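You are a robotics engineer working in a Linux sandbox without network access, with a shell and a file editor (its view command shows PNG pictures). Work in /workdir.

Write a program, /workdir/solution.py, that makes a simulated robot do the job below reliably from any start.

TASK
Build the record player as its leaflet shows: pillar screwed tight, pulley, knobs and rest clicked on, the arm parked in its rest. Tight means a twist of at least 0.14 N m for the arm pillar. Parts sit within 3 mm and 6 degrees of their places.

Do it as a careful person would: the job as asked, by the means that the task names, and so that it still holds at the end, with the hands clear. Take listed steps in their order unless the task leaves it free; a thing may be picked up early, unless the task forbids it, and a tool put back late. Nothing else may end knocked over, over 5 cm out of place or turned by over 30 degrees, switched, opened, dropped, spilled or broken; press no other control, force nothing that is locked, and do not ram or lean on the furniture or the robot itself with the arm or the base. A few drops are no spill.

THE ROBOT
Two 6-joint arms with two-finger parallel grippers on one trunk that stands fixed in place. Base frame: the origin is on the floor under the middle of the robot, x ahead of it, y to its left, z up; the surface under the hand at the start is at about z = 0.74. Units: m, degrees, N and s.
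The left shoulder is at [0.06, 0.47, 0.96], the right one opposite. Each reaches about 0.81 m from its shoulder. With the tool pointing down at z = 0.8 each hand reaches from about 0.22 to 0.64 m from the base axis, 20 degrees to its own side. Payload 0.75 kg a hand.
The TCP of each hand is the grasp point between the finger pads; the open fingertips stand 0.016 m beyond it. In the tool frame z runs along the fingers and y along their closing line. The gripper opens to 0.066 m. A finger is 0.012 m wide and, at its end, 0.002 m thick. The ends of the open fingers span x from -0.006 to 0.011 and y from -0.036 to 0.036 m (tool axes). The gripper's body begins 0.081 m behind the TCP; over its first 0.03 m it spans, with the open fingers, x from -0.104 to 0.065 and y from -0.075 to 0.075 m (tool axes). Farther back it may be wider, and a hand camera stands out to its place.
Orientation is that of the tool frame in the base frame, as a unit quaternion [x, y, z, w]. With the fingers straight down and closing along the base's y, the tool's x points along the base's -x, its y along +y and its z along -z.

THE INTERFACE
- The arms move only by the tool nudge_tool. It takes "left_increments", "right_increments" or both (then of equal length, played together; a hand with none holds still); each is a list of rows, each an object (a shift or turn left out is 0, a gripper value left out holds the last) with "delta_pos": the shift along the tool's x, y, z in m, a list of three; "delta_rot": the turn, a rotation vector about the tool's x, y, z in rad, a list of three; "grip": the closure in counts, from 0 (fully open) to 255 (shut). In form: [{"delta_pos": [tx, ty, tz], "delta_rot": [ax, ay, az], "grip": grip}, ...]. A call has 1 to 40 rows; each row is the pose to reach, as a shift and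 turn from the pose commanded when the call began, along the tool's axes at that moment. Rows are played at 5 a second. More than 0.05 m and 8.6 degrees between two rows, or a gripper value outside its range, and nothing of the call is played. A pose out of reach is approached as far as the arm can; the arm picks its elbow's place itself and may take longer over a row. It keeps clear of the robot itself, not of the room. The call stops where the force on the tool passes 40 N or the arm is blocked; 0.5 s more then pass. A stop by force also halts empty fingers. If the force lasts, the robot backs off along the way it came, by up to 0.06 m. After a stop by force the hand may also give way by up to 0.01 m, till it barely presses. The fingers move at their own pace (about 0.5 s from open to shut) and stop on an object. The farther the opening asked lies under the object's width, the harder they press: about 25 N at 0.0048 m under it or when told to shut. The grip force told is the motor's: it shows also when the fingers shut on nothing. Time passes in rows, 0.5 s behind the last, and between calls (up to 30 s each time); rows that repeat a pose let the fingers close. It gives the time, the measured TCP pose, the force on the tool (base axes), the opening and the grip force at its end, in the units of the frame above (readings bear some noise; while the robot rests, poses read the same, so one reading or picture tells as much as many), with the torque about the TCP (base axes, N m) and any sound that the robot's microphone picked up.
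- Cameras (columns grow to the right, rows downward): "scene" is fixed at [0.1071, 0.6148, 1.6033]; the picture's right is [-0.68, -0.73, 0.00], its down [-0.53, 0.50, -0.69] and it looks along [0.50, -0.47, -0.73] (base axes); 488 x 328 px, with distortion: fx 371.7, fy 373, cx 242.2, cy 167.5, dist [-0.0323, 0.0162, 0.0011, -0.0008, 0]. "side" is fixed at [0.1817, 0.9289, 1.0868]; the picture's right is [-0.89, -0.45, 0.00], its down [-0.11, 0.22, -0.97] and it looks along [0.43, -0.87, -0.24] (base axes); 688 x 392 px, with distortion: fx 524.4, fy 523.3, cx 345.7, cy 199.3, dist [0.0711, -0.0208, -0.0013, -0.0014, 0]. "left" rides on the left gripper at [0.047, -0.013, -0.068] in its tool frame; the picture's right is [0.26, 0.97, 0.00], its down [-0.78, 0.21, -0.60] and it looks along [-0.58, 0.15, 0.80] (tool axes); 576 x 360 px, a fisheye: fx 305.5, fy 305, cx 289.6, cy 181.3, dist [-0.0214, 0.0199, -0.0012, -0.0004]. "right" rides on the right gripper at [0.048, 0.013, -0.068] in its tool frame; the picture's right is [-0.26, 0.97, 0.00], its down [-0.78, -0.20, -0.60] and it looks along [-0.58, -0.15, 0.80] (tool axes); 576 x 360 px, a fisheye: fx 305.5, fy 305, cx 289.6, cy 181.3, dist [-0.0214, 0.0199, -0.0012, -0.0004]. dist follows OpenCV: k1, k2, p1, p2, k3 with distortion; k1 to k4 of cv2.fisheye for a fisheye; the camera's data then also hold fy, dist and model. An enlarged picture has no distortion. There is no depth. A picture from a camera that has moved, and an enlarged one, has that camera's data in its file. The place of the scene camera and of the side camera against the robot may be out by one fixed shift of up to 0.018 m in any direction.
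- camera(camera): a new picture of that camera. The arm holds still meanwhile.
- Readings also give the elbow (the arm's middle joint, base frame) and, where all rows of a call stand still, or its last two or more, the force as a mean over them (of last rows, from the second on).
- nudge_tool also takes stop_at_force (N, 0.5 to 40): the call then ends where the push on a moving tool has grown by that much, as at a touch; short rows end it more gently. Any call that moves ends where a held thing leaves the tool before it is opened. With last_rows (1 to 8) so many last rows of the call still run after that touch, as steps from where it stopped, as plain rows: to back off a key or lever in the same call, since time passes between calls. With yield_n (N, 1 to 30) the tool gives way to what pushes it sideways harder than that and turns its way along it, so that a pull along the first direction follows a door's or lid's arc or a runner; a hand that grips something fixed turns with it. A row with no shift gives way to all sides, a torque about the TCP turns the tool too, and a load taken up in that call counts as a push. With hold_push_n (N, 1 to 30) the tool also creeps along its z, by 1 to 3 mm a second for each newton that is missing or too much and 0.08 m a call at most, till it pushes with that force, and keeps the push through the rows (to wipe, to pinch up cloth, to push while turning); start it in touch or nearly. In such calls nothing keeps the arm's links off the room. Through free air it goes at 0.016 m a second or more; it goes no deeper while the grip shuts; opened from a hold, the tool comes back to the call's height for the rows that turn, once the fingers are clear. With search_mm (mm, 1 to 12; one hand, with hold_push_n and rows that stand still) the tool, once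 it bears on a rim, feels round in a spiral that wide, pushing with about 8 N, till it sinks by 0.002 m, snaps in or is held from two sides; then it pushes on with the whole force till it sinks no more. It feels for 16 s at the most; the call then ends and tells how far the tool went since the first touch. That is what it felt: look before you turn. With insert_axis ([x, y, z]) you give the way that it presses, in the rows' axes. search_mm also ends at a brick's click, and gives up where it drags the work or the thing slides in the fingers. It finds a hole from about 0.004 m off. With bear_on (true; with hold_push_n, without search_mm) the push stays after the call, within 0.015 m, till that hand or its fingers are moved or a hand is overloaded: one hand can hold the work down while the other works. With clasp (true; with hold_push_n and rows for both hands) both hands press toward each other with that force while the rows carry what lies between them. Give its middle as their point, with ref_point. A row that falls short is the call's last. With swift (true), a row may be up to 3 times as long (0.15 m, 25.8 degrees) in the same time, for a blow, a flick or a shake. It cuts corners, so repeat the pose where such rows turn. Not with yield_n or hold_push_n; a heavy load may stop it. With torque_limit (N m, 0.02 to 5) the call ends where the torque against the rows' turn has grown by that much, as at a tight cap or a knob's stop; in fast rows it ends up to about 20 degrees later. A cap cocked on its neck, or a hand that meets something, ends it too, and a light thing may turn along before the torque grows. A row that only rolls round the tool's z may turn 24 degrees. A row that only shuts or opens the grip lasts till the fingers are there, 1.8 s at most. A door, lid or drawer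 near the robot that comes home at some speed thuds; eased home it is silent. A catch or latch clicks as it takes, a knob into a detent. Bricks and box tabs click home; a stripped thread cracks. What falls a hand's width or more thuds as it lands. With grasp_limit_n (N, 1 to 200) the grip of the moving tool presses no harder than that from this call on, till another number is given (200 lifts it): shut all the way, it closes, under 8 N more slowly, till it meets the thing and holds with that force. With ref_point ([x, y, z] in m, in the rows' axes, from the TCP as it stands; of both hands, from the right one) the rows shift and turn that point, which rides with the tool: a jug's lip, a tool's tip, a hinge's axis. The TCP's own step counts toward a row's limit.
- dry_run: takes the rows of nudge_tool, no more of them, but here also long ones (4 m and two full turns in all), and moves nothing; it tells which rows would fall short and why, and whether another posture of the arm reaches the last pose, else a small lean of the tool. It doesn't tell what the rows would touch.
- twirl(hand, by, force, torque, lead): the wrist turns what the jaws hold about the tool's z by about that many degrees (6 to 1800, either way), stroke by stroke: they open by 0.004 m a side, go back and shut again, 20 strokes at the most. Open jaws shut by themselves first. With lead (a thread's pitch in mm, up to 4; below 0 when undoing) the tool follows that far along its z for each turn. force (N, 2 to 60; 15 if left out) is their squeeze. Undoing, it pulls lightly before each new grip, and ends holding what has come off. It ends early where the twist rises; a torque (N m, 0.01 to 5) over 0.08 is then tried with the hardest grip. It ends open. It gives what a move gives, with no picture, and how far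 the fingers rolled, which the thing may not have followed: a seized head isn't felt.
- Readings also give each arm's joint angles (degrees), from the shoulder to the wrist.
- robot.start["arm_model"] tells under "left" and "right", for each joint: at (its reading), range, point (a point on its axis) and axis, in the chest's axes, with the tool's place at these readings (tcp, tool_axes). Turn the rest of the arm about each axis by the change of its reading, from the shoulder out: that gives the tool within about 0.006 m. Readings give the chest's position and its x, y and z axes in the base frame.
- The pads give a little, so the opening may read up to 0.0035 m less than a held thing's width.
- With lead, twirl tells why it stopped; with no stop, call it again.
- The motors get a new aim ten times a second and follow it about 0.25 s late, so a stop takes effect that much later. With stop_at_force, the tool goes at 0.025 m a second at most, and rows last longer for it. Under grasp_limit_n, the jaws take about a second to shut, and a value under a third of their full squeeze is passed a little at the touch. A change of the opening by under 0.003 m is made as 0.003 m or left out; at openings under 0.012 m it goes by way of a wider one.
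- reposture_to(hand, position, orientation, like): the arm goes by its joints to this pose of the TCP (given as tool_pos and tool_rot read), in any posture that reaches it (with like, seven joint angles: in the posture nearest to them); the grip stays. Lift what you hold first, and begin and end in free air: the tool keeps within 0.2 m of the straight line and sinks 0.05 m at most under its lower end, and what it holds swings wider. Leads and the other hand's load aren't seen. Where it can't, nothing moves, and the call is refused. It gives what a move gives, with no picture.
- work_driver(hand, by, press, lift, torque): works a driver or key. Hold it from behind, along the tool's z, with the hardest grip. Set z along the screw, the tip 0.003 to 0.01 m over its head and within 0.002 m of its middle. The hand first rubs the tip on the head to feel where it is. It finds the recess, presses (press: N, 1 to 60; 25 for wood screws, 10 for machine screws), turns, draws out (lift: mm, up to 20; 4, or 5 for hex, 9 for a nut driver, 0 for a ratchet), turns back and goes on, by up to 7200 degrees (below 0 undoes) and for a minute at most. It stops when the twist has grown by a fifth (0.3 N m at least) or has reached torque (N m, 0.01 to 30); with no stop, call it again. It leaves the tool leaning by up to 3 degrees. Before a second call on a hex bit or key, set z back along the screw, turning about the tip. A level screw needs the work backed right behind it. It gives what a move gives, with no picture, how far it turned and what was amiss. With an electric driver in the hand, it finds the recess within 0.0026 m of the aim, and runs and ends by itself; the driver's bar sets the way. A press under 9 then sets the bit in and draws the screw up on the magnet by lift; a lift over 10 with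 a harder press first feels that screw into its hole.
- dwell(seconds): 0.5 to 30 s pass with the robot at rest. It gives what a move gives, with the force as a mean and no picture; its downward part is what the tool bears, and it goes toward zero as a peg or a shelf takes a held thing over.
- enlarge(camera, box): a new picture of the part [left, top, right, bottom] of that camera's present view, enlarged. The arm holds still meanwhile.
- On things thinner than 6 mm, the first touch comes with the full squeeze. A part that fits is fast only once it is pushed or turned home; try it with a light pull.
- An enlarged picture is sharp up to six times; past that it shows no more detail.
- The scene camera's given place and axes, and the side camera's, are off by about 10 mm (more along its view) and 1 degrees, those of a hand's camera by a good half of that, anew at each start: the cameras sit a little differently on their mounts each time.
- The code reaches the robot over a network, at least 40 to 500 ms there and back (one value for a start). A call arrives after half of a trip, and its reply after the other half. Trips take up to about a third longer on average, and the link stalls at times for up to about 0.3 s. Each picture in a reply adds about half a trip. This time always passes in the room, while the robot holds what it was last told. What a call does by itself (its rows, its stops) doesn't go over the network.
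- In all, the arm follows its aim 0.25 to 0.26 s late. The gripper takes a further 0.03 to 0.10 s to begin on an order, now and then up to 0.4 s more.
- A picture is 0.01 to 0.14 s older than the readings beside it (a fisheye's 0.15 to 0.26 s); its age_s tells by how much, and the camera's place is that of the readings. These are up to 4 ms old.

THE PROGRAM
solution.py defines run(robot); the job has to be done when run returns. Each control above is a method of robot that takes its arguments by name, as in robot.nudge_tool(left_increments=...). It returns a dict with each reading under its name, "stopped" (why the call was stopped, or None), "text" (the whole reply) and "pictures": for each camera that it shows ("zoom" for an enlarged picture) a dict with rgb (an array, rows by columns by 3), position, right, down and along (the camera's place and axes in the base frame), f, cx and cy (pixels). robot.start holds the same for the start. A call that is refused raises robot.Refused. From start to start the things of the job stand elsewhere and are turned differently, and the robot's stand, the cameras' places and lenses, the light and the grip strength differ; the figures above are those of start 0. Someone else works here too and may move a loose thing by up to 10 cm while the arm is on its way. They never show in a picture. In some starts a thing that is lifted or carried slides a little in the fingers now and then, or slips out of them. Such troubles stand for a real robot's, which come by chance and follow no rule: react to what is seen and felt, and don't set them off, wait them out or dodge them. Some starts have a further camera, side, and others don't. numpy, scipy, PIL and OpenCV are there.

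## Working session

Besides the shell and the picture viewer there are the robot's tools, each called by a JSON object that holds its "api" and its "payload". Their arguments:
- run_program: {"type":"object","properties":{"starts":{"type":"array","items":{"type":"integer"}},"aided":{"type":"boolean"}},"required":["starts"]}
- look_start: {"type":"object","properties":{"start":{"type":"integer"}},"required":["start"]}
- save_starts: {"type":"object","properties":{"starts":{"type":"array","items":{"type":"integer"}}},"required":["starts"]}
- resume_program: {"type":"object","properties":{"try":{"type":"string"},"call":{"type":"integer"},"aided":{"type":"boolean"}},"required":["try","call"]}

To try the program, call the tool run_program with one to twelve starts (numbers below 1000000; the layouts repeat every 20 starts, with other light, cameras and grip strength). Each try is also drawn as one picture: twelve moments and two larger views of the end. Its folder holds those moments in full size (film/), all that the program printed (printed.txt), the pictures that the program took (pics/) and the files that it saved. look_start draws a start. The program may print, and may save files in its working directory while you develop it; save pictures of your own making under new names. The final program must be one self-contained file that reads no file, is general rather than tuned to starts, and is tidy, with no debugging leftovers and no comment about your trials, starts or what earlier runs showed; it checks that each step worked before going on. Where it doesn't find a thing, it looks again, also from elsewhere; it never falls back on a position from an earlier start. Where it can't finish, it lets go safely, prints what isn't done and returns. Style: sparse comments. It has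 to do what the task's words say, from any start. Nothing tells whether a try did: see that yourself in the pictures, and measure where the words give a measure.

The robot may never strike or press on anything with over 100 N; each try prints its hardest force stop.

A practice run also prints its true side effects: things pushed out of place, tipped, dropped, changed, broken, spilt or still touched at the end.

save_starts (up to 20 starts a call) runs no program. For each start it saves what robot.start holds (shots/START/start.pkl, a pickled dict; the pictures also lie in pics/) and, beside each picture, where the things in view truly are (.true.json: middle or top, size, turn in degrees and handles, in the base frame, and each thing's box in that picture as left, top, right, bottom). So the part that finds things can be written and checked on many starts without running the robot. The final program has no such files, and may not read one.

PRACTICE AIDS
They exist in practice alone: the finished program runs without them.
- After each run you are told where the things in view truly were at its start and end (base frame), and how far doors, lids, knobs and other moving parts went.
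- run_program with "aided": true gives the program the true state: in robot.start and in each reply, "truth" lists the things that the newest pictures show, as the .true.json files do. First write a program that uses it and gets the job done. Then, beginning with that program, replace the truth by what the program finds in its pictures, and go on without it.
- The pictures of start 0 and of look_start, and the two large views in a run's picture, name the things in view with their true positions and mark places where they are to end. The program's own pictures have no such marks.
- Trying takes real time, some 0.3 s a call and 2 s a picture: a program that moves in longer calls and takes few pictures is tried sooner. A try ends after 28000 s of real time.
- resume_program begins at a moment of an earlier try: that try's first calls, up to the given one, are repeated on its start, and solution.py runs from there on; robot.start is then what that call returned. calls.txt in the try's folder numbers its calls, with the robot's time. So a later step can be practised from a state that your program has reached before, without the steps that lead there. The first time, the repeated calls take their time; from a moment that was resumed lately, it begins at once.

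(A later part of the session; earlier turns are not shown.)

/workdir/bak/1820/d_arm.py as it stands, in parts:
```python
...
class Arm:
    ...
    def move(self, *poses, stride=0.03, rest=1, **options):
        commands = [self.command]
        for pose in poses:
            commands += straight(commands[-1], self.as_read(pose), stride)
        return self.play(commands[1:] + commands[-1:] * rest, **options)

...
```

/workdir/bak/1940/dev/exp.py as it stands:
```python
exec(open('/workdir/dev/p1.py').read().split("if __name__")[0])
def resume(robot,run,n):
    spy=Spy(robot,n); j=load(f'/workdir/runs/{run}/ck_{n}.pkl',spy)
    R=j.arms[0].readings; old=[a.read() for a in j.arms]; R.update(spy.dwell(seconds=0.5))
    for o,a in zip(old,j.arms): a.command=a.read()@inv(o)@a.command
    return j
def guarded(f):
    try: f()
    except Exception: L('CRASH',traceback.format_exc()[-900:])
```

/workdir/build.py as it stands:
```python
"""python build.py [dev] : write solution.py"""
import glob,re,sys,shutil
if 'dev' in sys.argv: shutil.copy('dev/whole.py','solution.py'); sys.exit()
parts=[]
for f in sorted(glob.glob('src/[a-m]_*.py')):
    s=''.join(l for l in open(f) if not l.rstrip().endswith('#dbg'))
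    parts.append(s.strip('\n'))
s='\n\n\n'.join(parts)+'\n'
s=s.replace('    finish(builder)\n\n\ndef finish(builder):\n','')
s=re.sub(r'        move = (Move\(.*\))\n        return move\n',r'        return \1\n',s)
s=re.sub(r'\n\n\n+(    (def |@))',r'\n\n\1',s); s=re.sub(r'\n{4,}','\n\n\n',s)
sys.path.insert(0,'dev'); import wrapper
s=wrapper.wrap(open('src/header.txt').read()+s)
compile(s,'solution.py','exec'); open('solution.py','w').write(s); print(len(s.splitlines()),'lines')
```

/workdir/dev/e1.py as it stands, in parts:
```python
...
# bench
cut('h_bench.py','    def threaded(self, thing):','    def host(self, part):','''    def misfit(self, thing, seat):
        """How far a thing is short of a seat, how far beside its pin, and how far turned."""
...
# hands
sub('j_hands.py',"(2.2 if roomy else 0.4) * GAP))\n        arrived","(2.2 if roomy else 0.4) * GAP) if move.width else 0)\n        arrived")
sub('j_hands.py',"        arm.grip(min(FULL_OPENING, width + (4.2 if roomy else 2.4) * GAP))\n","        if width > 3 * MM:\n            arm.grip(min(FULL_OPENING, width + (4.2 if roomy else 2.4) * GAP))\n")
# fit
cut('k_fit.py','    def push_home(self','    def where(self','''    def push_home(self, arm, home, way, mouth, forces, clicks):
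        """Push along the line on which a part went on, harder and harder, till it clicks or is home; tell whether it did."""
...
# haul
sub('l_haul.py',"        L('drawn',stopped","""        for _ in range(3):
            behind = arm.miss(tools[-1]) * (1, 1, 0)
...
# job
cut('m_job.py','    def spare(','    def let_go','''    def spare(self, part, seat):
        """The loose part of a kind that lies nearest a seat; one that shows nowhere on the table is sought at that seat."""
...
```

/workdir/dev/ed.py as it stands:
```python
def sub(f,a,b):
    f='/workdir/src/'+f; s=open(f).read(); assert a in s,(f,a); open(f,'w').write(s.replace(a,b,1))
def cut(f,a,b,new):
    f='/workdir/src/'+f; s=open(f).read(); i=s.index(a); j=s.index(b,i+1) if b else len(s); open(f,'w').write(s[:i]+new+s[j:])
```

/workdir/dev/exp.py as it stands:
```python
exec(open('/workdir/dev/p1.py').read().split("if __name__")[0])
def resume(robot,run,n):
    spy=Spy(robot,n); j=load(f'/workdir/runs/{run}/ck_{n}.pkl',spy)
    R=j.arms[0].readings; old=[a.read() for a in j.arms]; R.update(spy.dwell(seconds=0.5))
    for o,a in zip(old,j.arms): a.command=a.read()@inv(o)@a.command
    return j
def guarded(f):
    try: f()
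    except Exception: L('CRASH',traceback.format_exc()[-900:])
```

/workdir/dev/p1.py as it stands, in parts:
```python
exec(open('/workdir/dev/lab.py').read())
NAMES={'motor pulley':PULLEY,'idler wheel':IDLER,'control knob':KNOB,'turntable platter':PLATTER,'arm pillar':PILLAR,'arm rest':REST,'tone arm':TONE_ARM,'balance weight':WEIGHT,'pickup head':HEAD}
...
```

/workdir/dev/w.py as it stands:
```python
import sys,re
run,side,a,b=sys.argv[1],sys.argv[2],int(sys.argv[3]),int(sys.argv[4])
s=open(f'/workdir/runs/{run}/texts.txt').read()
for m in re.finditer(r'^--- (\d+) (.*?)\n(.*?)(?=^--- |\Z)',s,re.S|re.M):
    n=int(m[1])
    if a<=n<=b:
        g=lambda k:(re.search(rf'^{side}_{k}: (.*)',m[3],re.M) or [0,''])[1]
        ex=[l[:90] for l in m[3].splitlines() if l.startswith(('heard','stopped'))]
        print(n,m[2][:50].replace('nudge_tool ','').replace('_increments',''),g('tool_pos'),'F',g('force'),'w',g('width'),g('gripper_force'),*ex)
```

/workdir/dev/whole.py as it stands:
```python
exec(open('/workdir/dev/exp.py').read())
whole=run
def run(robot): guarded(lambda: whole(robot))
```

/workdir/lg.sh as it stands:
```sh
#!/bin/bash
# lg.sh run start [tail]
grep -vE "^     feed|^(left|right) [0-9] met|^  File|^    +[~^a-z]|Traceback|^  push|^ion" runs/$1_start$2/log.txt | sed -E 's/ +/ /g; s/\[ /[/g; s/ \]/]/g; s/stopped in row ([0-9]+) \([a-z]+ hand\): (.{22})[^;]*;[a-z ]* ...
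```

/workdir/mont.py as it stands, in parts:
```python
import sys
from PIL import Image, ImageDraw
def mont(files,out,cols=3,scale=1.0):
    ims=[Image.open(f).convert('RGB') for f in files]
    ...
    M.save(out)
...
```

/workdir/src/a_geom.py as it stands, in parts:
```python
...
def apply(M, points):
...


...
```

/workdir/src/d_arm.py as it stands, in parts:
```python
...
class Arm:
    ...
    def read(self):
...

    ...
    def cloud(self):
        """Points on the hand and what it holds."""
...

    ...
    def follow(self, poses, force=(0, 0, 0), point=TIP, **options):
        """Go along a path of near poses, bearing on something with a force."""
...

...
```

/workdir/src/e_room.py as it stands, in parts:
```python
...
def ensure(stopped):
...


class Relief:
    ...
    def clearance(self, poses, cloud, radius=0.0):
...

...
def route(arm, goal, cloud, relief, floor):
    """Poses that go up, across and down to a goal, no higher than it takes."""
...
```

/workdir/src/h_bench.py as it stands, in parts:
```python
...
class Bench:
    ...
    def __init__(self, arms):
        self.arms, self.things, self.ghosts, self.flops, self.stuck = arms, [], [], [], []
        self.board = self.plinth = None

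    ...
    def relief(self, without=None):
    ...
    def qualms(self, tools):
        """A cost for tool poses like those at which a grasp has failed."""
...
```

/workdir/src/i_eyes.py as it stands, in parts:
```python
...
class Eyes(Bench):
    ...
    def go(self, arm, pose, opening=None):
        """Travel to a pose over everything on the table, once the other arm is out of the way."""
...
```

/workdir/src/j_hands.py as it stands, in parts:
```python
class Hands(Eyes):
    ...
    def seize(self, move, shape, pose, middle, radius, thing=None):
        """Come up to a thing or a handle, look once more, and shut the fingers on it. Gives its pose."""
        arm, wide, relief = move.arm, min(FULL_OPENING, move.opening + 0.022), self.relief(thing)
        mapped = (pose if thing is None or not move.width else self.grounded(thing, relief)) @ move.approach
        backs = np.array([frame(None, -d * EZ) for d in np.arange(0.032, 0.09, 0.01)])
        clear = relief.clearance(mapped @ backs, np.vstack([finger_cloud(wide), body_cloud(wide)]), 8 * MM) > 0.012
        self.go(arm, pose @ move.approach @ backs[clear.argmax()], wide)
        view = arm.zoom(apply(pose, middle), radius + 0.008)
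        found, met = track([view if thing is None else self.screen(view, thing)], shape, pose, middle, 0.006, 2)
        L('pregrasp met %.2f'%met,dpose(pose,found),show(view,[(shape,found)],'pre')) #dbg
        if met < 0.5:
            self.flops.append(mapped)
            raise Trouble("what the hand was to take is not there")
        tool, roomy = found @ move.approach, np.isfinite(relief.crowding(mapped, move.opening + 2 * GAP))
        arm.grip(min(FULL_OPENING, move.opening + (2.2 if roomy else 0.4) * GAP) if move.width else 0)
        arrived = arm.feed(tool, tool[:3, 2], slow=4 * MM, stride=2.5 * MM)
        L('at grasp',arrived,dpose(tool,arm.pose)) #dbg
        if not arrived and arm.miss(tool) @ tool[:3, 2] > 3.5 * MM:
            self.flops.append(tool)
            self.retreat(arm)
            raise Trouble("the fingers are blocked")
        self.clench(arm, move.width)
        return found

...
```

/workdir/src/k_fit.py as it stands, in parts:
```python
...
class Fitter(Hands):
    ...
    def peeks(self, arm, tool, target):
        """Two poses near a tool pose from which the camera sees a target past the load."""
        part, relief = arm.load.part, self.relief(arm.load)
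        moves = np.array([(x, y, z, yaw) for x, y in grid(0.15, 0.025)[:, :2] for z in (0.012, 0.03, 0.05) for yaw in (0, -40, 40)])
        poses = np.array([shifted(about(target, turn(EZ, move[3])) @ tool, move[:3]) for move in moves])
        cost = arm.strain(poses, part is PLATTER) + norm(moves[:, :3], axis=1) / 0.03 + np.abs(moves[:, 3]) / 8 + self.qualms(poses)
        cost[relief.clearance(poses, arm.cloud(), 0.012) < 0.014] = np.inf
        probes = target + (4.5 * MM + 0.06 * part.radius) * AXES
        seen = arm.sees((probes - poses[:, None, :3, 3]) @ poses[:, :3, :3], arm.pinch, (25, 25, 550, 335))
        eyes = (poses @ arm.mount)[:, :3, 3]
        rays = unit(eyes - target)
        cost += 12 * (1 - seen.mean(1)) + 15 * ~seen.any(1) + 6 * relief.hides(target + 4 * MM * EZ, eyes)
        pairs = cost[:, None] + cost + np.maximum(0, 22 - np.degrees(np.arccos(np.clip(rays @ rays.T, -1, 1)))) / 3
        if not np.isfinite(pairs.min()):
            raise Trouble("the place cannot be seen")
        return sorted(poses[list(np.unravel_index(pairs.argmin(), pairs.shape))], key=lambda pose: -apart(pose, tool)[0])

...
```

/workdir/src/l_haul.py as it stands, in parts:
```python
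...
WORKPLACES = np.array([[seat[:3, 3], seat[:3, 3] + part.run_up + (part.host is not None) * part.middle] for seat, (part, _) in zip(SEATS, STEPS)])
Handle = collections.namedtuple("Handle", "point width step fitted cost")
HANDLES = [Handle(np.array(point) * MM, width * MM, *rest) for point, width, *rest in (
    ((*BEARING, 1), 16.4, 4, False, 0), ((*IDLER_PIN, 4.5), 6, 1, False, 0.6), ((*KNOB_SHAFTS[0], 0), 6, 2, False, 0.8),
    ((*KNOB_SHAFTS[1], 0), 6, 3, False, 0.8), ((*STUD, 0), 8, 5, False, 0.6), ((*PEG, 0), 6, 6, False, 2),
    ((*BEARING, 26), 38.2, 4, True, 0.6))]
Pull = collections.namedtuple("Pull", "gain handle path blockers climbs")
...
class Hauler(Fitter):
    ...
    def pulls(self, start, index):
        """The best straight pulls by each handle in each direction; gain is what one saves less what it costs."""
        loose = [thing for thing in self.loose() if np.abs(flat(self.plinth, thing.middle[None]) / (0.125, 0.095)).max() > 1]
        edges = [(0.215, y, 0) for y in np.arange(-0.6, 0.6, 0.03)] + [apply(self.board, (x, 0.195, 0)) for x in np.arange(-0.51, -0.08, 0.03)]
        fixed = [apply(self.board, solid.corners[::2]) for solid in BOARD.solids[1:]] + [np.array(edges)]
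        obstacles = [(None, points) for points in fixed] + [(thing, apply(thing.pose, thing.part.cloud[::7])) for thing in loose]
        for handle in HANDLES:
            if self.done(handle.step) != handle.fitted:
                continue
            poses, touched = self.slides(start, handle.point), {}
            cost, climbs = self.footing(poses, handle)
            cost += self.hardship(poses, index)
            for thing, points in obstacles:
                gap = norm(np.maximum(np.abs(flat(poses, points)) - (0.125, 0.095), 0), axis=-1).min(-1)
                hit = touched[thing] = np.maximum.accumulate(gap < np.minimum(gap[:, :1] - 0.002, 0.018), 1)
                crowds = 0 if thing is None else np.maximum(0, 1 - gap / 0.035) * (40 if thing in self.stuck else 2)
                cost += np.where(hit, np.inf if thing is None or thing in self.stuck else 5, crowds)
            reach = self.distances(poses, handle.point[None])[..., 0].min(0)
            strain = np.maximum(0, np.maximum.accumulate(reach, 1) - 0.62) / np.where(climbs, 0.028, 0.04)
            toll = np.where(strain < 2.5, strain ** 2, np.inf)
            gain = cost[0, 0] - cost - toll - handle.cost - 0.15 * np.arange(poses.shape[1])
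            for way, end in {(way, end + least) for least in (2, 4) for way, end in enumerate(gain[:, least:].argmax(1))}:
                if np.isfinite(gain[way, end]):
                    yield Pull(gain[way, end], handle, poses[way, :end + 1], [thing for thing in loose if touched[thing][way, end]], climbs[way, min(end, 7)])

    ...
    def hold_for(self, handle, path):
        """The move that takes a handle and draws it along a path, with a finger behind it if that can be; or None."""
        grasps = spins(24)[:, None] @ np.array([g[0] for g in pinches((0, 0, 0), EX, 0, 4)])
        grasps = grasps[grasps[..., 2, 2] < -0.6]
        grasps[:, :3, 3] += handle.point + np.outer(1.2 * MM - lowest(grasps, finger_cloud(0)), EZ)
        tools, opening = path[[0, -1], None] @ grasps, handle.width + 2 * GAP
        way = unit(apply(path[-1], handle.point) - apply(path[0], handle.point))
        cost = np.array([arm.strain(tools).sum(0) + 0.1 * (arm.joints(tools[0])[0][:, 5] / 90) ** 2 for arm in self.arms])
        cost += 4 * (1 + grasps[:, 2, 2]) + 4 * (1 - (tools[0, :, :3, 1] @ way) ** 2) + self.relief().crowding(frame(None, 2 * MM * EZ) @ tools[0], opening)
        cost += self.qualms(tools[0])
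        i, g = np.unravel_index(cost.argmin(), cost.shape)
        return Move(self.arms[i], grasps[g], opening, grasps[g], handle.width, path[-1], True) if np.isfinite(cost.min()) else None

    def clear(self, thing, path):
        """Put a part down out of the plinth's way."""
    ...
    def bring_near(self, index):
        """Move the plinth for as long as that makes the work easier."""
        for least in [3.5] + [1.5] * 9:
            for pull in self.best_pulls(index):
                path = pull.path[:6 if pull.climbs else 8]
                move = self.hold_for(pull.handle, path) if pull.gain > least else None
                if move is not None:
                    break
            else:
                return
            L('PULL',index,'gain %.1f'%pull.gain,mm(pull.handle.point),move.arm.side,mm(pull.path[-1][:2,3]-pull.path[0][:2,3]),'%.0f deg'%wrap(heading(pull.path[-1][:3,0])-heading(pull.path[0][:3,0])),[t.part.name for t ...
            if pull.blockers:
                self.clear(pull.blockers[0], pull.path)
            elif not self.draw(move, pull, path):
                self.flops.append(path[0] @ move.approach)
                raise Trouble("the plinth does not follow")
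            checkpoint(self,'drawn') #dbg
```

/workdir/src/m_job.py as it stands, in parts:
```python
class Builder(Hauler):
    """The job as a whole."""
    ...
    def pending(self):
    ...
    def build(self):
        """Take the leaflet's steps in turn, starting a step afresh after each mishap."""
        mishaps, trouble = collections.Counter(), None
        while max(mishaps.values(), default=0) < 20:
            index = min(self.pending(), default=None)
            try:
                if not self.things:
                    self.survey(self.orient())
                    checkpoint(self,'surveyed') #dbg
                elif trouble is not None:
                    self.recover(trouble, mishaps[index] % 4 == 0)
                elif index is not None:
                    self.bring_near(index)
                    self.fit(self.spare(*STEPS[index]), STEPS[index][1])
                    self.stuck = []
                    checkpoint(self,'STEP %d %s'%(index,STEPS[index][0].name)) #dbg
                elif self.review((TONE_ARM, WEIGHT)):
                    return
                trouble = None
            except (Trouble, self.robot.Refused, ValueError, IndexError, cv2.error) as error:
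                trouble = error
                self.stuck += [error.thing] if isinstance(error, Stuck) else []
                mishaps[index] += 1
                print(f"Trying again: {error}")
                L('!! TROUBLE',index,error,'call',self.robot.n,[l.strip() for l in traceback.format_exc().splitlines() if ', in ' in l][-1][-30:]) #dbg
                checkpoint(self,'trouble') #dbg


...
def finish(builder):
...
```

```bash
cd /workdir && cat > /tmp/e.py <<'EOF'
import sys; sys.path.insert(0,'/workdir/dev')
from ed import *
sub('h_bench.py','''        self.arms, self.things, self.ghosts, self.flops, self.stuck = arms, [], [], [], []
''','''        self.arms, self.things, self.ghosts, self.stuck = arms, [], [], []
        self.attempt, self.flops = [], []
''')
sub('j_hands.py','''        self.go(arm, pose @ move.approach @ backs[clear.argmax()], wide)
''','''        self.attempt = [mapped]
        self.go(arm, pose @ move.approach @ backs[clear.argmax()], wide)
''')
sub('j_hands.py','''            self.flops.append(mapped)
''','')
sub('j_hands.py','''            self.flops.append(tool)
''','')
sub('l_haul.py','''                self.flops.append(path[0] @ move.approach)
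''','')
sub('m_job.py','''            index = min(self.pending(), default=None)
''','''            index, self.attempt = min(self.pending(), default=None), []
''')
sub('m_job.py','''                trouble = error
''','''                trouble = error
                self.flops += self.attempt
''')
sub('l_haul.py','''"Handle", "point width step fitted cost")''','''"Handle", "point width step fitted cost square", defaults=[False])''')
sub('l_haul.py','''((*PEG, 0), 6, 6, False, 2),
    ((*BEARING''','''((*PEG, 0), 6.5, 6, False, 2, True),
    ((*BEARING''')
sub('l_haul.py','''        cost += self.qualms(tools[0])
''','''        cost += self.qualms(tools[0]) + 20 * handle.square * (grasps[:, 0, 1] * grasps[:, 1, 1]) ** 2
''')
sub('l_haul.py','''            gain = cost[0, 0] - cost - toll - handle.cost - 0.15 * np.arange(poses.shape[1])
''','''            slips = sum(norm(flop[:3, 3] - apply(start, handle.point)) < 0.03 for flop in self.flops)
            gain = cost[0, 0] - cost - toll - handle.cost - 2.5 * slips - 0.15 * np.arange(poses.shape[1])
''')
sub('k_fit.py','''        cost[relief.clearance(poses, arm.cloud(), 0.012) < 0.014] = np.inf
''','''        cost += (part is PLATTER) * np.maximum(0, (norm((poses[:, :3, 3] - arm.shoulder)[:, :2], axis=1) - 0.62) / 0.014) ** 2
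        cost[relief.clearance(poses, arm.cloud(), 0.012) < 0.014] = np.inf
''')
EOF
python /tmp/e.py; grep -n -A12 "def go" src/i_eyes.py; grep -n "def load" -A12 dev/p1.py
```

```text
21:    def go(self, arm, pose, opening=None):
22-        """Travel to a pose over everything on the table, once the other arm is out of the way."""
23-        if self.active not in (None, arm):
24-            self.park(self.active)
25-        self.active = arm
26-        for _ in range(3):
27-            ensure(arm.follow(route(arm, pose, arm.cloud(), self.relief(arm.load), 0.865 if arm.load is None else 0.805), grip=opening))
28-            L('     feed go',dpose(pose,arm.pose),arm.sag) #dbg
29-            if max(np.divide(apart(arm.pose, pose), (0.02, 4))) < 1:
30-                return arm.tare()
31-            L('  resync',dpose(pose,arm.pose)) #dbg
32-            arm.command, arm.slack = arm.read(), np.zeros(6)
33-        raise Trouble("the arm does not get where it is sent")
```

```bash
cd /workdir && cat > /tmp/e.py <<'EOF'
import sys; sys.path.insert(0,'/workdir/dev')
from ed import *
sub('i_eyes.py','''        for _ in range(3):
            ensure(arm.follow(route(arm, pose, arm.cloud(), self.relief(arm.load), 0.865 if arm.load is None else 0.805), grip=opening))
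''','''        for caution in ({}, *[{"stop_at_force": 20}] * 2):
            path = route(arm, pose, arm.cloud(), self.relief(arm.load), 0.865 if arm.load is None else 0.805)
            ensure(arm.follow(path, grip=opening, **caution))
''')
EOF
python /tmp/e.py; cat > solution.py <<'EOF'
exec(open('/workdir/dev/exp.py').read())
def run(robot):
    b=resume(robot,'038_start237',264)
    def f():
        done=Builder.pending
        Builder.pending=lambda self: [i for i in done(self) if i<2]
        Builder.review=lambda self,parts: True
        finish(b)
    guarded(f)
EOF
grep -c resync runs/03[458]_start*/log.txt | tr '\n' ' '
```

```text
runs/034_start181/log.txt:0 runs/034_start184/log.txt:0 runs/034_start185/log.txt:0 runs/034_start186/log.txt:0 runs/034_start187/log.txt:0 runs/034_start188/log.txt:0 runs/034_start189/log.txt:0 runs/034_start191/log.txt:0 runs/035_start192/log.txt:0 runs/035_start193/log.txt:0 runs/035_start197/log.txt:0 runs/035_start198/log.txt:0 runs/035_start199/log.txt:0 runs/035_start212/log.txt:0 runs/035_start217/log.txt:0 runs/035_start219/log.txt:0 runs/038_start201/log.txt:0 runs/038_start202/log.txt:0 runs/038_start204/log.txt:2 runs/038_start207/log.txt:1 runs/038_start211/log.txt:0 runs/038_start215/log.txt:0 runs/038_start232/log.txt:0 runs/038_start237/log.txt:0 
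```

{"api": "resume_program", "payload": {"try": "038_start237", "call": 264, "aided": true}}

```text
start 237: the program ran to its end; ended at 908 s after 161 calls; force stops 0; side effects: none; picture: runs/039_start237/film.png
truly, at the start (base frame, m): player plinth middle [0.672, -0.141, 0.777], turned 1.0 degrees; idler wheel middle [0.422, 0.239, 0.755], turned -137.0 degrees; turntable platter middle [0.619, 0.211, 0.77], turned -93.0 degrees; tone arm middle [0.423, -0.144, 0.758], turned -147.0 degrees; balance weight middle [0.561, -0.397, 0.762], turned -93.0 degrees; pickup head middle [0.411, -0.273, 0.759], turned 71.0 degrees; motor pulley middle [0.432, 0.147, 0.757], turned -6.0 degrees; arm pillar middle [0.509, 0.072, 0.766], turned 2.0 degrees; arm rest middle [0.42, -0.072, 0.757], turned -33.0 degrees; control knob middle [0.419, 0.375, 0.758], turned 121.0 degrees; control knob middle [0.482, 0.266, 0.758], turned 44.0 degrees; green work board middle [0.55, -0.046, 0.754], turned -93.0 degrees
truly, at the end (base frame, m): player plinth middle [0.441, -0.083, 0.779], turned -74.0 degrees; idler wheel middle [0.466, -0.002, 0.8], turned -116.0 degrees; turntable platter middle [0.615, 0.211, 0.77], turned -93.0 degrees; tone arm middle [0.479, -0.44, 0.758], turned 177.0 degrees; balance weight middle [0.554, -0.397, 0.762], turned -93.0 degrees; pickup head middle [0.404, -0.271, 0.759], turned 71.0 degrees; motor pulley middle [0.441, -0.009, 0.802], turned -34.0 degrees; arm pillar middle [0.53, 0.32, 0.766], turned 30.0 degrees; arm rest middle [0.411, -0.32, 0.757], turned 176.0 degrees; control knob middle [0.416, 0.377, 0.758], turned 121.0 degrees; control knob middle [0.478, 0.268, 0.758], turned 43.0 degrees
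The record player is built.
```

```bash
cd /workdir; ./lg.sh 039 237 60 | grep -E "PULL|drawn |moved|TROUBLE|STEP"; cat > solution.py <<'EOF'
exec(open('/workdir/dev/exp.py').read())
def run(robot):
    b=resume(robot,'038_start204',352)
    def f():
        done=Builder.pending
        Builder.pending=lambda self: [i for i in done(self) if i<5]
        Builder.review=lambda self,parts: True
        finish(b)
    guarded(f)
EOF
```

```text
PULL 0 gain 21.8 [80.3 -22.1 0.] right [-180.7 186.7] -3 deg [] climbs
drawn None asked [-34. 37.6 10.7] got [-24.1 22.7 12.6] skew 14 tilt 39 F [-0.1 -4.8 -7.9] w 0.0055 278
moved [-37.3 9. 0.1] [-0. -0.1 -2.1]
== CK drawn call 284 t 651 cpu 5 mem 164
PULL 0 gain 25.5 [-39.8 5. 1.] right [-177.8 175.6] -2 deg [] 
drawn None asked [-49.5 49.5 0.] got [-49.1 47.9 -1.] skew 3 tilt 23 F [3.8 -2.1 -6.1] w 0.0163 297
moved [-66.5 12.8 0.1] [0. -0.3 -1.5]
== CK drawn call 302 t 681 cpu 6 mem 206
PULL 0 gain 18.1 [30.1 -75.8 0.] right [-121.5 19.5] -35 deg [] 
drawn None asked [-65.8 18.2 0.] got [-67.2 13.4 -1.] skew 4 tilt 1 F [-1.9 -9.3 -4.1] w 0.0057 314
moved [-43. -17.8 -0.6] [-0.7 -0.3 -24.2]
== CK drawn call 319 t 711 cpu 7 mem 243
PULL 0 gain 8.3 [30.1 -75.8 0.] right [-67.2 -29.7] -10 deg [] 
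drawn None asked [-66.9 -17.5 0.] got [-64.8 -19.4 -0.1] skew 1 tilt 1 F [11.4 5.9 -5.5] w 0.0055 331
moved [1.5 -60.4 0.2] [-0.2 0.2 -13.7]
== CK drawn call 336 t 740 cpu 8 mem 243
== CK STEP 0 pulley call 379 t 815 cpu 13 mem 311
== CK STEP 1 idler wheel call 424 t 899 cpu 20 mem 311
```

{"api": "resume_program", "payload": {"try": "038_start204", "call": 352, "aided": true}}

```text
start 204: the program ran to its end; ended at 821 s after 58 calls; force stops 0; side effects: none; picture: runs/040_start204/film.png
truly, at the start (base frame, m): player plinth middle [0.567, -0.065, 0.779], turned -144.0 degrees; idler wheel middle [0.619, 0.359, 0.755], turned 7.0 degrees; turntable platter middle [0.64, 0.2, 0.77], turned -90.0 degrees; tone arm middle [0.641, -0.304, 0.758], turned 138.0 degrees; balance weight middle [0.615, -0.41, 0.762], turned -90.0 degrees; pickup head middle [0.433, -0.331, 0.759], turned 116.0 degrees; motor pulley middle [0.445, 0.203, 0.757], turned 45.0 degrees; arm pillar middle [0.493, -0.309, 0.766], turned -81.0 degrees; arm rest middle [0.41, -0.269, 0.754], turned 180.0 degrees; control knob middle [0.407, 0.305, 0.751], turned 92.0 degrees; control knob middle [0.441, 0.125, 0.758], turned -101.0 degrees; green work board middle [0.585, -0.06, 0.754], turned -90.0 degrees
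truly, at the end (base frame, m): player plinth middle [0.458, -0.088, 0.779], turned -106.0 degrees; idler wheel middle [0.523, -0.032, 0.8], turned -52.0 degrees; turntable platter middle [0.474, -0.05, 0.815], turned -103.0 degrees; tone arm middle [0.639, -0.304, 0.758], turned 62.0 degrees; balance weight middle [0.614, -0.41, 0.762], turned -90.0 degrees; pickup head middle [0.432, -0.332, 0.759], turned 116.0 degrees; motor pulley middle [0.498, -0.025, 0.802], turned 66.0 degrees; arm pillar middle [0.492, -0.31, 0.766], turned -81.0 degrees; arm rest middle [0.408, -0.27, 0.754], turned -180.0 degrees; control knob middle [0.377, -0.095, 0.802], turned -108.0 degrees; control knob middle [0.415, 0.034, 0.802], turned -101.0 degrees
The record player is built.
```

```bash
cd /workdir; ./lg.sh 040 204 30 | cut -c1-140; python dev/w.py 040_start204 left 368 385 | grep -v enlarge; python mont.py 4 0.7 $(ls runs/040_start204/v_*.jpg | sed -n '7,8p;11,12p')
```

```text
locate platter 0.86 [-1.8 -0.8 -0.3] [-0. 0. 0.] [0, 1]
plan platter left goal cost 0.3 4.1 0.0 w38/46 tilt 30 30
pregrasp met 0.73 [-0.5 -0.7 0.9] [-0.2 -0.1 0.] 2
at grasp True [0.3 0.7 0.7] [-0.2 -1.2 -0.1]
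held met 0.81 [0.1 -0.3 0.9] [-0.3 0.2 0.1] w 0.037 3
== CK picked call 371 t 752 cpu 7 mem 215
held met 0.82 [0.5 -0. 0.9] [0.6 0.5 -0.3] w 0.037 4
plinth met 0.36 (0.36 0.33) [-1.3 1.4 1.] [0.5 0.2 -0.3] [5]
aim met 0.44 [0.7 1.3 3.3] [-1.4 0.3 3.3] [-0. -0. 0.] [6, 7]
held met 0.82 [-0.1 0. 0.1] [0. -0. -0.] w 0.037 8
plinth met 0.15 (0.00 0.15) [14.9 -9. -0.7] [-0. -0. 0.] [9]
aim met 0.65 [0.8 -3.1 4.2] [2.8 1.5 4.2] [-0. -0. -0.] [10, 11]
 fed left 9.1 side [-0.3 -1. 0.] ang 0.2 F [-3.5 4.2 -3.1] T [-0.06 -0.07 0.] w 0.037 393
== CK entered call 393 t 780 cpu 9 mem 287
locate platter 0.85 [-0.9 0.5 -0.9] [1. 0.8 -0.] [12, 13]
plinth met 0.50 (0.50 0.50) [0.9 -0.6 1.6] [0.4 0.5 -0.] [14]
SEAT platter short -0.3 beside 0.3 0.2 deg [-0.2 0.3 -0.3]
== CK STEP 4 platter call 407 t 807 cpu 14 mem 287
TRUTH {'player plinth': [([0.458, -0.088, 0.779], -106.0, 0)], 'idler wheel': [([0.523, -0.032, 0.8], -52.0, 0)], 'turntable platter': [([0.
END [] t 820.4 cpu 13.711847533
368 {'left': 1} [0.6341, 0.195, 0.7921] F [-3.9, 3.1, -0.1] w 0.037 32.8
369 {'left': 1} [0.6341, 0.195, 0.7921] F [-4.6, 2.8, 0.9] w 0.037 33.7
370 {'left': 13} [0.6368, 0.1945, 0.8258] F [2.1, -1.7, -6.1] w 0.037 33.1
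372 {'left': 18} [0.323, 0.0944, 0.866] F [-0.4, 0.1, -2.2] w 0.037 32.9
375 {'left': 13} [0.5472, 0.0782, 0.8579] F [-0.4, 1.2, -1.1] w 0.037 32.8
379 {'left': 4} [0.5493, 0.1015, 0.8729] F [6.4, -4.3, -4.7] w 0.037 33.0
382 {'left': 4} [0.5173, 0.0989, 0.8569] F [5.4, -3.4, -4.4] w 0.037 33.0
```

View /workdir/pics/m.png

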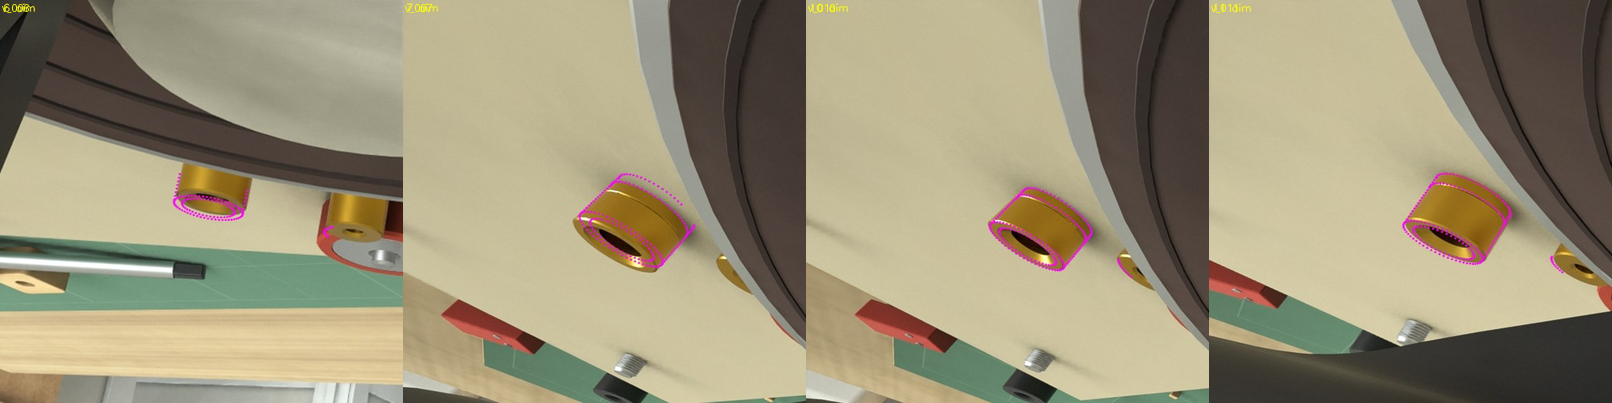

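```bash
cd /workdir && python build.py && cp solution.py bak/solution_041.py && rm -rf bak/0041 && cp -r src bak/0041 && python -m pyflakes solution.py 2>&1 | head; grep -nE "dbg|open\(|exec\(|truth|Spy|checkpoint" solution.py; md5sum solution.py; ls runs | grep -E "start2[45][0-9]$"
```

```text
2296 lines
python3.13: No module named pyflakes
a12fd1a9fef93f95eb8e88da3ab676b4  solution.py
```

{"api": "run_program", "payload": {"starts": [240,241,243,244,247,252,257,259]}}

```text
start 240: the program ran to its end; ended at 1183 s after 714 calls; force stops 0; side effects: none; picture: runs/041_start240/film.png
truly, at the start (base frame, m): player plinth middle [0.576, 0.053, 0.779], turned -174.0 degrees; idler wheel middle [0.507, 0.289, 0.755], turned 61.0 degrees; turntable platter middle [0.64, 0.3, 0.77], turned -90.0 degrees; tone arm middle [0.643, -0.248, 0.764], turned 100.0 degrees; balance weight middle [0.615, -0.31, 0.762], turned -90.0 degrees; pickup head middle [0.421, -0.281, 0.759], turned -164.0 degrees; motor pulley middle [0.452, 0.328, 0.757], turned 115.0 degrees; arm pillar middle [0.665, -0.347, 0.766], turned 151.0 degrees; arm rest middle [0.643, -0.398, 0.755], turned -90.0 degrees; control knob middle [0.462, 0.385, 0.758], turned -155.0 degrees; control knob middle [0.503, 0.463, 0.758], turned 14.0 degrees; green work board middle [0.585, 0.04, 0.754], turned -90.0 degrees
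truly, at the end (base frame, m): player plinth middle [0.452, 0.079, 0.778], turned -149.0 degrees; idler wheel middle [0.536, 0.076, 0.802], turned 47.0 degrees; turntable platter middle [0.488, 0.096, 0.815], turned -121.0 degrees; tone arm middle [0.39, 0.025, 0.825], turned -149.0 degrees; balance weight middle [0.421, -0.028, 0.831], turned -149.0 degrees; pickup head middle [0.349, 0.095, 0.825], turned -150.0 degrees; motor pulley middle [0.523, 0.098, 0.803], turned 115.0 degrees; arm pillar middle [0.411, -0.009, 0.806], turned 52.0 degrees; arm rest middle [0.371, 0.057, 0.811], turned -149.0 degrees; control knob middle [0.502, 0.199, 0.802], turned -169.0 degrees; control knob middle [0.387, 0.129, 0.798], turned -29.0 degrees
The record player is built.

start 241: the program ran to its end; ended at 1290 s after 760 calls; force stops 0; side effects: none; picture: runs/041_start241/film.png
truly, at the start (base frame, m): player plinth middle [0.499, -0.08, 0.779], turned 177.0 degrees; idler wheel middle [0.42, 0.317, 0.755], turned 38.0 degrees; turntable platter middle [0.588, 0.239, 0.77], turned 1.0 degrees; tone arm middle [0.711, -0.241, 0.758], turned 71.0 degrees; balance weight middle [0.604, -0.416, 0.762], turned -89.0 degrees; pickup head middle [0.431, -0.348, 0.759], turned -112.0 degrees; motor pulley middle [0.478, 0.316, 0.757], turned -178.0 degrees; arm pillar middle [0.547, -0.366, 0.766], turned 118.0 degrees; arm rest middle [0.658, -0.141, 0.757], turned -170.0 degrees; control knob middle [0.415, 0.202, 0.758], turned 45.0 degrees; control knob middle [0.585, 0.359, 0.758], turned 31.0 degrees; green work board middle [0.566, -0.067, 0.754], turned -89.0 degrees
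truly, at the end (base frame, m): player plinth middle [0.417, -0.051, 0.777], turned -177.0 degrees; idler wheel middle [0.49, -0.094, 0.8], turned -48.0 degrees; turntable platter middle [0.456, -0.053, 0.814], turned -25.0 degrees; tone arm middle [0.336, -0.071, 0.824], turned -177.0 degrees; balance weight middle [0.339, -0.13, 0.829], turned -177.0 degrees; pickup head middle [0.332, 0.01, 0.826], turned -177.0 degrees; motor pulley middle [0.488, -0.068, 0.802], turned -168.0 degrees; arm pillar middle [0.339, -0.11, 0.804], turned 10.0 degrees; arm rest middle [0.335, -0.033, 0.811], turned 4.0 degrees; control knob middle [0.517, 0.03, 0.802], turned 48.0 degrees; control knob middle [0.382, 0.024, 0.798], turned -10.0 degrees
The record player is built.

start 243: the program ran to its end; ended at 1121 s after 696 calls; force stops 0; side effects: none; picture: runs/041_start243/film.png
truly, at the start (base frame, m): player plinth middle [0.538, -0.033, 0.779], turned -91.0 degrees; idler wheel middle [0.475, 0.151, 0.755], turned -97.0 degrees; turntable platter middle [0.632, 0.225, 0.77], turned -91.0 degrees; tone arm middle [0.461, -0.357, 0.76], turned 89.0 degrees; balance weight middle [0.596, -0.384, 0.762], turned -91.0 degrees; pickup head middle [0.697, -0.147, 0.759], turned 151.0 degrees; motor pulley middle [0.62, 0.345, 0.757], turned -109.0 degrees; arm pillar middle [0.622, -0.278, 0.766], turned 129.0 degrees; arm rest middle [0.582, -0.246, 0.757], turned -21.0 degrees; control knob middle [0.415, 0.064, 0.758], turned -51.0 degrees; control knob middle [0.435, 0.369, 0.758], turned -17.0 degrees; green work board middle [0.573, -0.034, 0.754], turned -91.0 degrees
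truly, at the end (base frame, m): player plinth middle [0.468, -0.031, 0.779], turned -106.0 degrees; idler wheel middle [0.532, 0.025, 0.8], turned -99.0 degrees; turntable platter middle [0.484, 0.006, 0.815], turned -107.0 degrees; tone arm middle [0.462, -0.113, 0.829], turned -105.0 degrees; balance weight middle [0.519, -0.128, 0.834], turned -105.0 degrees; pickup head middle [0.383, -0.092, 0.831], turned -104.0 degrees; motor pulley middle [0.508, 0.031, 0.802], turned -157.0 degrees; arm pillar middle [0.499, -0.123, 0.809], turned 7.0 degrees; arm rest middle [0.425, -0.102, 0.816], turned 73.0 degrees; control knob middle [0.424, 0.09, 0.802], turned -98.0 degrees; control knob middle [0.387, -0.04, 0.802], turned -78.0 degrees
Trying again: the arm rest is not home
The record player is built.

start 244: the program ran to its end; ended at 1353 s after 801 calls; force stops 0; side effects: none; picture: runs/041_start244/film.png
truly, at the start (base frame, m): player plinth middle [0.567, -0.065, 0.779], turned -144.0 degrees; idler wheel middle [0.619, 0.359, 0.755], turned 7.0 degrees; turntable platter middle [0.64, 0.2, 0.77], turned -90.0 degrees; tone arm middle [0.641, -0.304, 0.758], turned 138.0 degrees; balance weight middle [0.615, -0.41, 0.762], turned -90.0 degrees; pickup head middle [0.433, -0.331, 0.759], turned 116.0 degrees; motor pulley middle [0.445, 0.203, 0.757], turned 45.0 degrees; arm pillar middle [0.493, -0.309, 0.766], turned -81.0 degrees; arm rest middle [0.41, -0.269, 0.754], turned 180.0 degrees; control knob middle [0.407, 0.305, 0.751], turned 92.0 degrees; control knob middle [0.441, 0.125, 0.758], turned -101.0 degrees; green work board middle [0.585, -0.06, 0.754], turned -90.0 degrees
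truly, at the end (base frame, m): player plinth middle [0.45, -0.069, 0.779], turned -113.0 degrees; idler wheel middle [0.521, -0.022, 0.8], turned -61.0 degrees; turntable platter middle [0.47, -0.034, 0.815], turned -110.0 degrees; tone arm middle [0.434, -0.149, 0.828], turned -113.0 degrees; balance weight middle [0.489, -0.172, 0.834], turned -113.0 degrees; pickup head middle [0.358, -0.118, 0.831], turned -113.0 degrees; motor pulley middle [0.497, -0.012, 0.802], turned 58.0 degrees; arm pillar middle [0.47, -0.164, 0.809], turned 147.0 degrees; arm rest middle [0.399, -0.135, 0.816], turned -112.0 degrees; control knob middle [0.368, -0.068, 0.802], turned 65.0 degrees; control knob middle [0.42, 0.057, 0.802], turned -137.0 degrees
Trying again: what the hand was to take is not there
Trying again: the knob is no longer there
Trying again: the knob is not home
The record player is built.

start 247: the program ran to its end; ended at 1625 s after 796 calls; force stops 0; side effects: none; picture: runs/041_start247/film.png
truly, at the start (base frame, m): player plinth middle [0.544, -0.012, 0.779], turned -164.0 degrees; idler wheel middle [0.394, 0.395, 0.755], turned -154.0 degrees; turntable platter middle [0.572, 0.234, 0.77], turned -73.0 degrees; tone arm middle [0.624, -0.284, 0.764], turned -98.0 degrees; balance weight middle [0.565, -0.36, 0.762], turned -90.0 degrees; pickup head middle [0.647, -0.386, 0.759], turned -83.0 degrees; motor pulley middle [0.362, 0.079, 0.746], turned -90.0 degrees; arm pillar middle [0.494, -0.305, 0.766], turned 123.0 degrees; arm rest middle [0.385, -0.278, 0.757], turned 96.0 degrees; control knob middle [0.418, 0.282, 0.758], turned 18.0 degrees; control knob middle [0.358, 0.182, 0.753], turned 16.0 degrees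; green work board middle [0.535, -0.01, 0.754], turned -90.0 degrees
truly, at the end (base frame, m): player plinth middle [0.409, -0.041, 0.778], turned 177.0 degrees; idler wheel middle [0.477, -0.091, 0.8], turned 83.0 degrees; turntable platter middle [0.448, -0.048, 0.814], turned -103.0 degrees; tone arm middle [0.328, -0.053, 0.825], turned 177.0 degrees; balance weight middle [0.325, -0.112, 0.83], turned 177.0 degrees; pickup head middle [0.331, 0.028, 0.827], turned 177.0 degrees; motor pulley middle [0.479, -0.066, 0.802], turned -161.0 degrees; arm pillar middle [0.326, -0.092, 0.805], turned 24.0 degrees; arm rest middle [0.33, -0.015, 0.812], turned 177.0 degrees; control knob middle [0.383, 0.036, 0.799], turned -1.0 degrees; control knob middle [0.518, 0.029, 0.802], turned 102.0 degrees
Trying again: the fingers are blocked
Trying again: the fingers are blocked
Trying again: the grasp has missed
The record player is built.

start 252: the program ran to its end; ended at 1773 s after 1061 calls; force stops 0; side effects: none; picture: runs/041_start252/film.png
truly, at the start (base frame, m): player plinth middle [0.672, -0.129, 0.777], turned -5.0 degrees; idler wheel middle [0.415, 0.375, 0.753], turned 46.0 degrees; turntable platter middle [0.624, 0.193, 0.77], turned -96.0 degrees; tone arm middle [0.603, -0.299, 0.76], turned 73.0 degrees; balance weight middle [0.539, -0.412, 0.762], turned -96.0 degrees; pickup head middle [0.413, -0.283, 0.759], turned 64.0 degrees; motor pulley middle [0.521, 0.335, 0.757], turned 74.0 degrees; arm pillar middle [0.637, -0.408, 0.766], turned -28.0 degrees; arm rest middle [0.581, -0.46, 0.757], turned -41.0 degrees; control knob middle [0.435, 0.173, 0.758], turned -101.0 degrees; control knob middle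 [0.443, 0.299, 0.758], turned 179.0 degrees; green work board middle [0.543, -0.061, 0.754], turned -96.0 degrees
truly, at the end (base frame, m): player plinth middle [0.352, -0.102, 0.776], turned 16.0 degrees; idler wheel middle [0.27, -0.077, 0.793], turned 146.0 degrees; turntable platter middle [0.311, -0.108, 0.809], turned -125.0 degrees; tone arm middle [0.422, -0.064, 0.829], turned 17.0 degrees; balance weight middle [0.405, -0.007, 0.833], turned 17.0 degrees; pickup head middle [0.446, -0.142, 0.833], turned 17.0 degrees; motor pulley middle [0.277, -0.102, 0.795], turned 42.0 degrees; arm pillar middle [0.412, -0.027, 0.809], turned -93.0 degrees; arm rest middle [0.433, -0.101, 0.817], turned 17.0 degrees; control knob middle [0.272, -0.204, 0.794], turned 4.0 degrees; control knob middle [0.401, -0.166, 0.801], turned 89.0 degrees
Trying again: the pulley is not home
Trying again: the knob is not home
Trying again: the arm rest does not go onto its place
Trying again: the tone arm is not home
The record player is built.

start 257: the program ran to its end; ended at 2313 s after 1146 calls; force stops 0; side effects: none; picture: runs/041_start257/film.png
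truly, at the start (base frame, m): player plinth middle [0.672, -0.141, 0.777], turned 1.0 degrees; idler wheel middle [0.422, 0.239, 0.755], turned -137.0 degrees; turntable platter middle [0.619, 0.211, 0.77], turned -93.0 degrees; tone arm middle [0.423, -0.144, 0.758], turned -147.0 degrees; balance weight middle [0.561, -0.397, 0.762], turned -93.0 degrees; pickup head middle [0.411, -0.273, 0.759], turned 71.0 degrees; motor pulley middle [0.432, 0.147, 0.757], turned -6.0 degrees; arm pillar middle [0.509, 0.072, 0.766], turned 2.0 degrees; arm rest middle [0.42, -0.072, 0.757], turned -33.0 degrees; control knob middle [0.419, 0.375, 0.758], turned 121.0 degrees; control knob middle [0.482, 0.266, 0.758], turned 44.0 degrees; green work board middle [0.55, -0.046, 0.754], turned -93.0 degrees
truly, at the end (base frame, m): player plinth middle [0.365, -0.014, 0.776], turned -2.0 degrees; idler wheel middle [0.294, 0.035, 0.793], turned -168.0 degrees; turntable platter middle [0.323, -0.007, 0.809], turned 101.0 degrees; tone arm middle [0.443, 0.0, 0.829], turned -2.0 degrees; balance weight middle [0.444, 0.06, 0.834], turned 178.0 degrees; pickup head middle [0.441, -0.081, 0.831], turned -3.0 degrees; motor pulley middle [0.294, 0.01, 0.794], turned -41.0 degrees; arm pillar middle [0.445, 0.039, 0.81], turned -129.0 degrees; arm rest middle [0.442, -0.038, 0.817], turned -2.0 degrees; control knob middle [0.392, -0.09, 0.799], turned -3.0 degrees; control knob middle [0.257, -0.086, 0.792], turned -79.0 degrees
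Trying again: the plinth does not follow
Trying again: the plinth does not follow
Trying again: the plinth does not follow
Trying again: the plinth does not follow
Trying again: the plinth does not follow
Trying again: the plinth does not follow
Trying again: the pillar is no longer there
Trying again: stopped in row 5 (right hand): the held thing left the tool; the commanded pose is now the measured one
The record player is built.

start 259: the program ran to its end; ended at 1336 s after 778 calls; force stops 0; side effects: none; picture: runs/041_start259/film.png
truly, at the start (base frame, m): player plinth middle [0.454, -0.078, 0.778], turned -178.0 degrees; idler wheel middle [0.585, 0.381, 0.755], turned -152.0 degrees; turntable platter middle [0.59, 0.25, 0.77], turned -90.0 degrees; tone arm middle [0.676, -0.38, 0.756], turned 130.0 degrees; balance weight middle [0.565, -0.36, 0.762], turned -90.0 degrees; pickup head middle [0.468, -0.242, 0.759], turned -87.0 degrees; motor pulley middle [0.376, 0.17, 0.757], turned -108.0 degrees; arm pillar middle [0.323, -0.23, 0.752], turned 106.0 degrees; arm rest middle [0.51, -0.235, 0.757], turned 86.0 degrees; control knob middle [0.454, 0.408, 0.758], turned -70.0 degrees; control knob middle [0.421, 0.291, 0.758], turned 59.0 degrees; green work board middle [0.535, -0.01, 0.754], turned -90.0 degrees
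truly, at the end (base frame, m): player plinth middle [0.414, -0.051, 0.778], turned -161.0 degrees; idler wheel middle [0.495, -0.072, 0.801], turned 136.0 degrees; turntable platter middle [0.452, -0.043, 0.814], turned -132.0 degrees; tone arm middle [0.342, -0.092, 0.825], turned -161.0 degrees; balance weight middle [0.362, -0.149, 0.83], turned -160.0 degrees; pickup head middle [0.314, -0.015, 0.826], turned -160.0 degrees; motor pulley middle [0.487, -0.048, 0.802], turned -3.0 degrees; arm pillar middle [0.355, -0.129, 0.806], turned -113.0 degrees; arm rest middle [0.33, -0.057, 0.812], turned 19.0 degrees; control knob middle [0.36, 0.011, 0.798], turned -127.0 degrees; control knob middle [0.488, 0.055, 0.802], turned 48.0 degrees
The record player is built.
```

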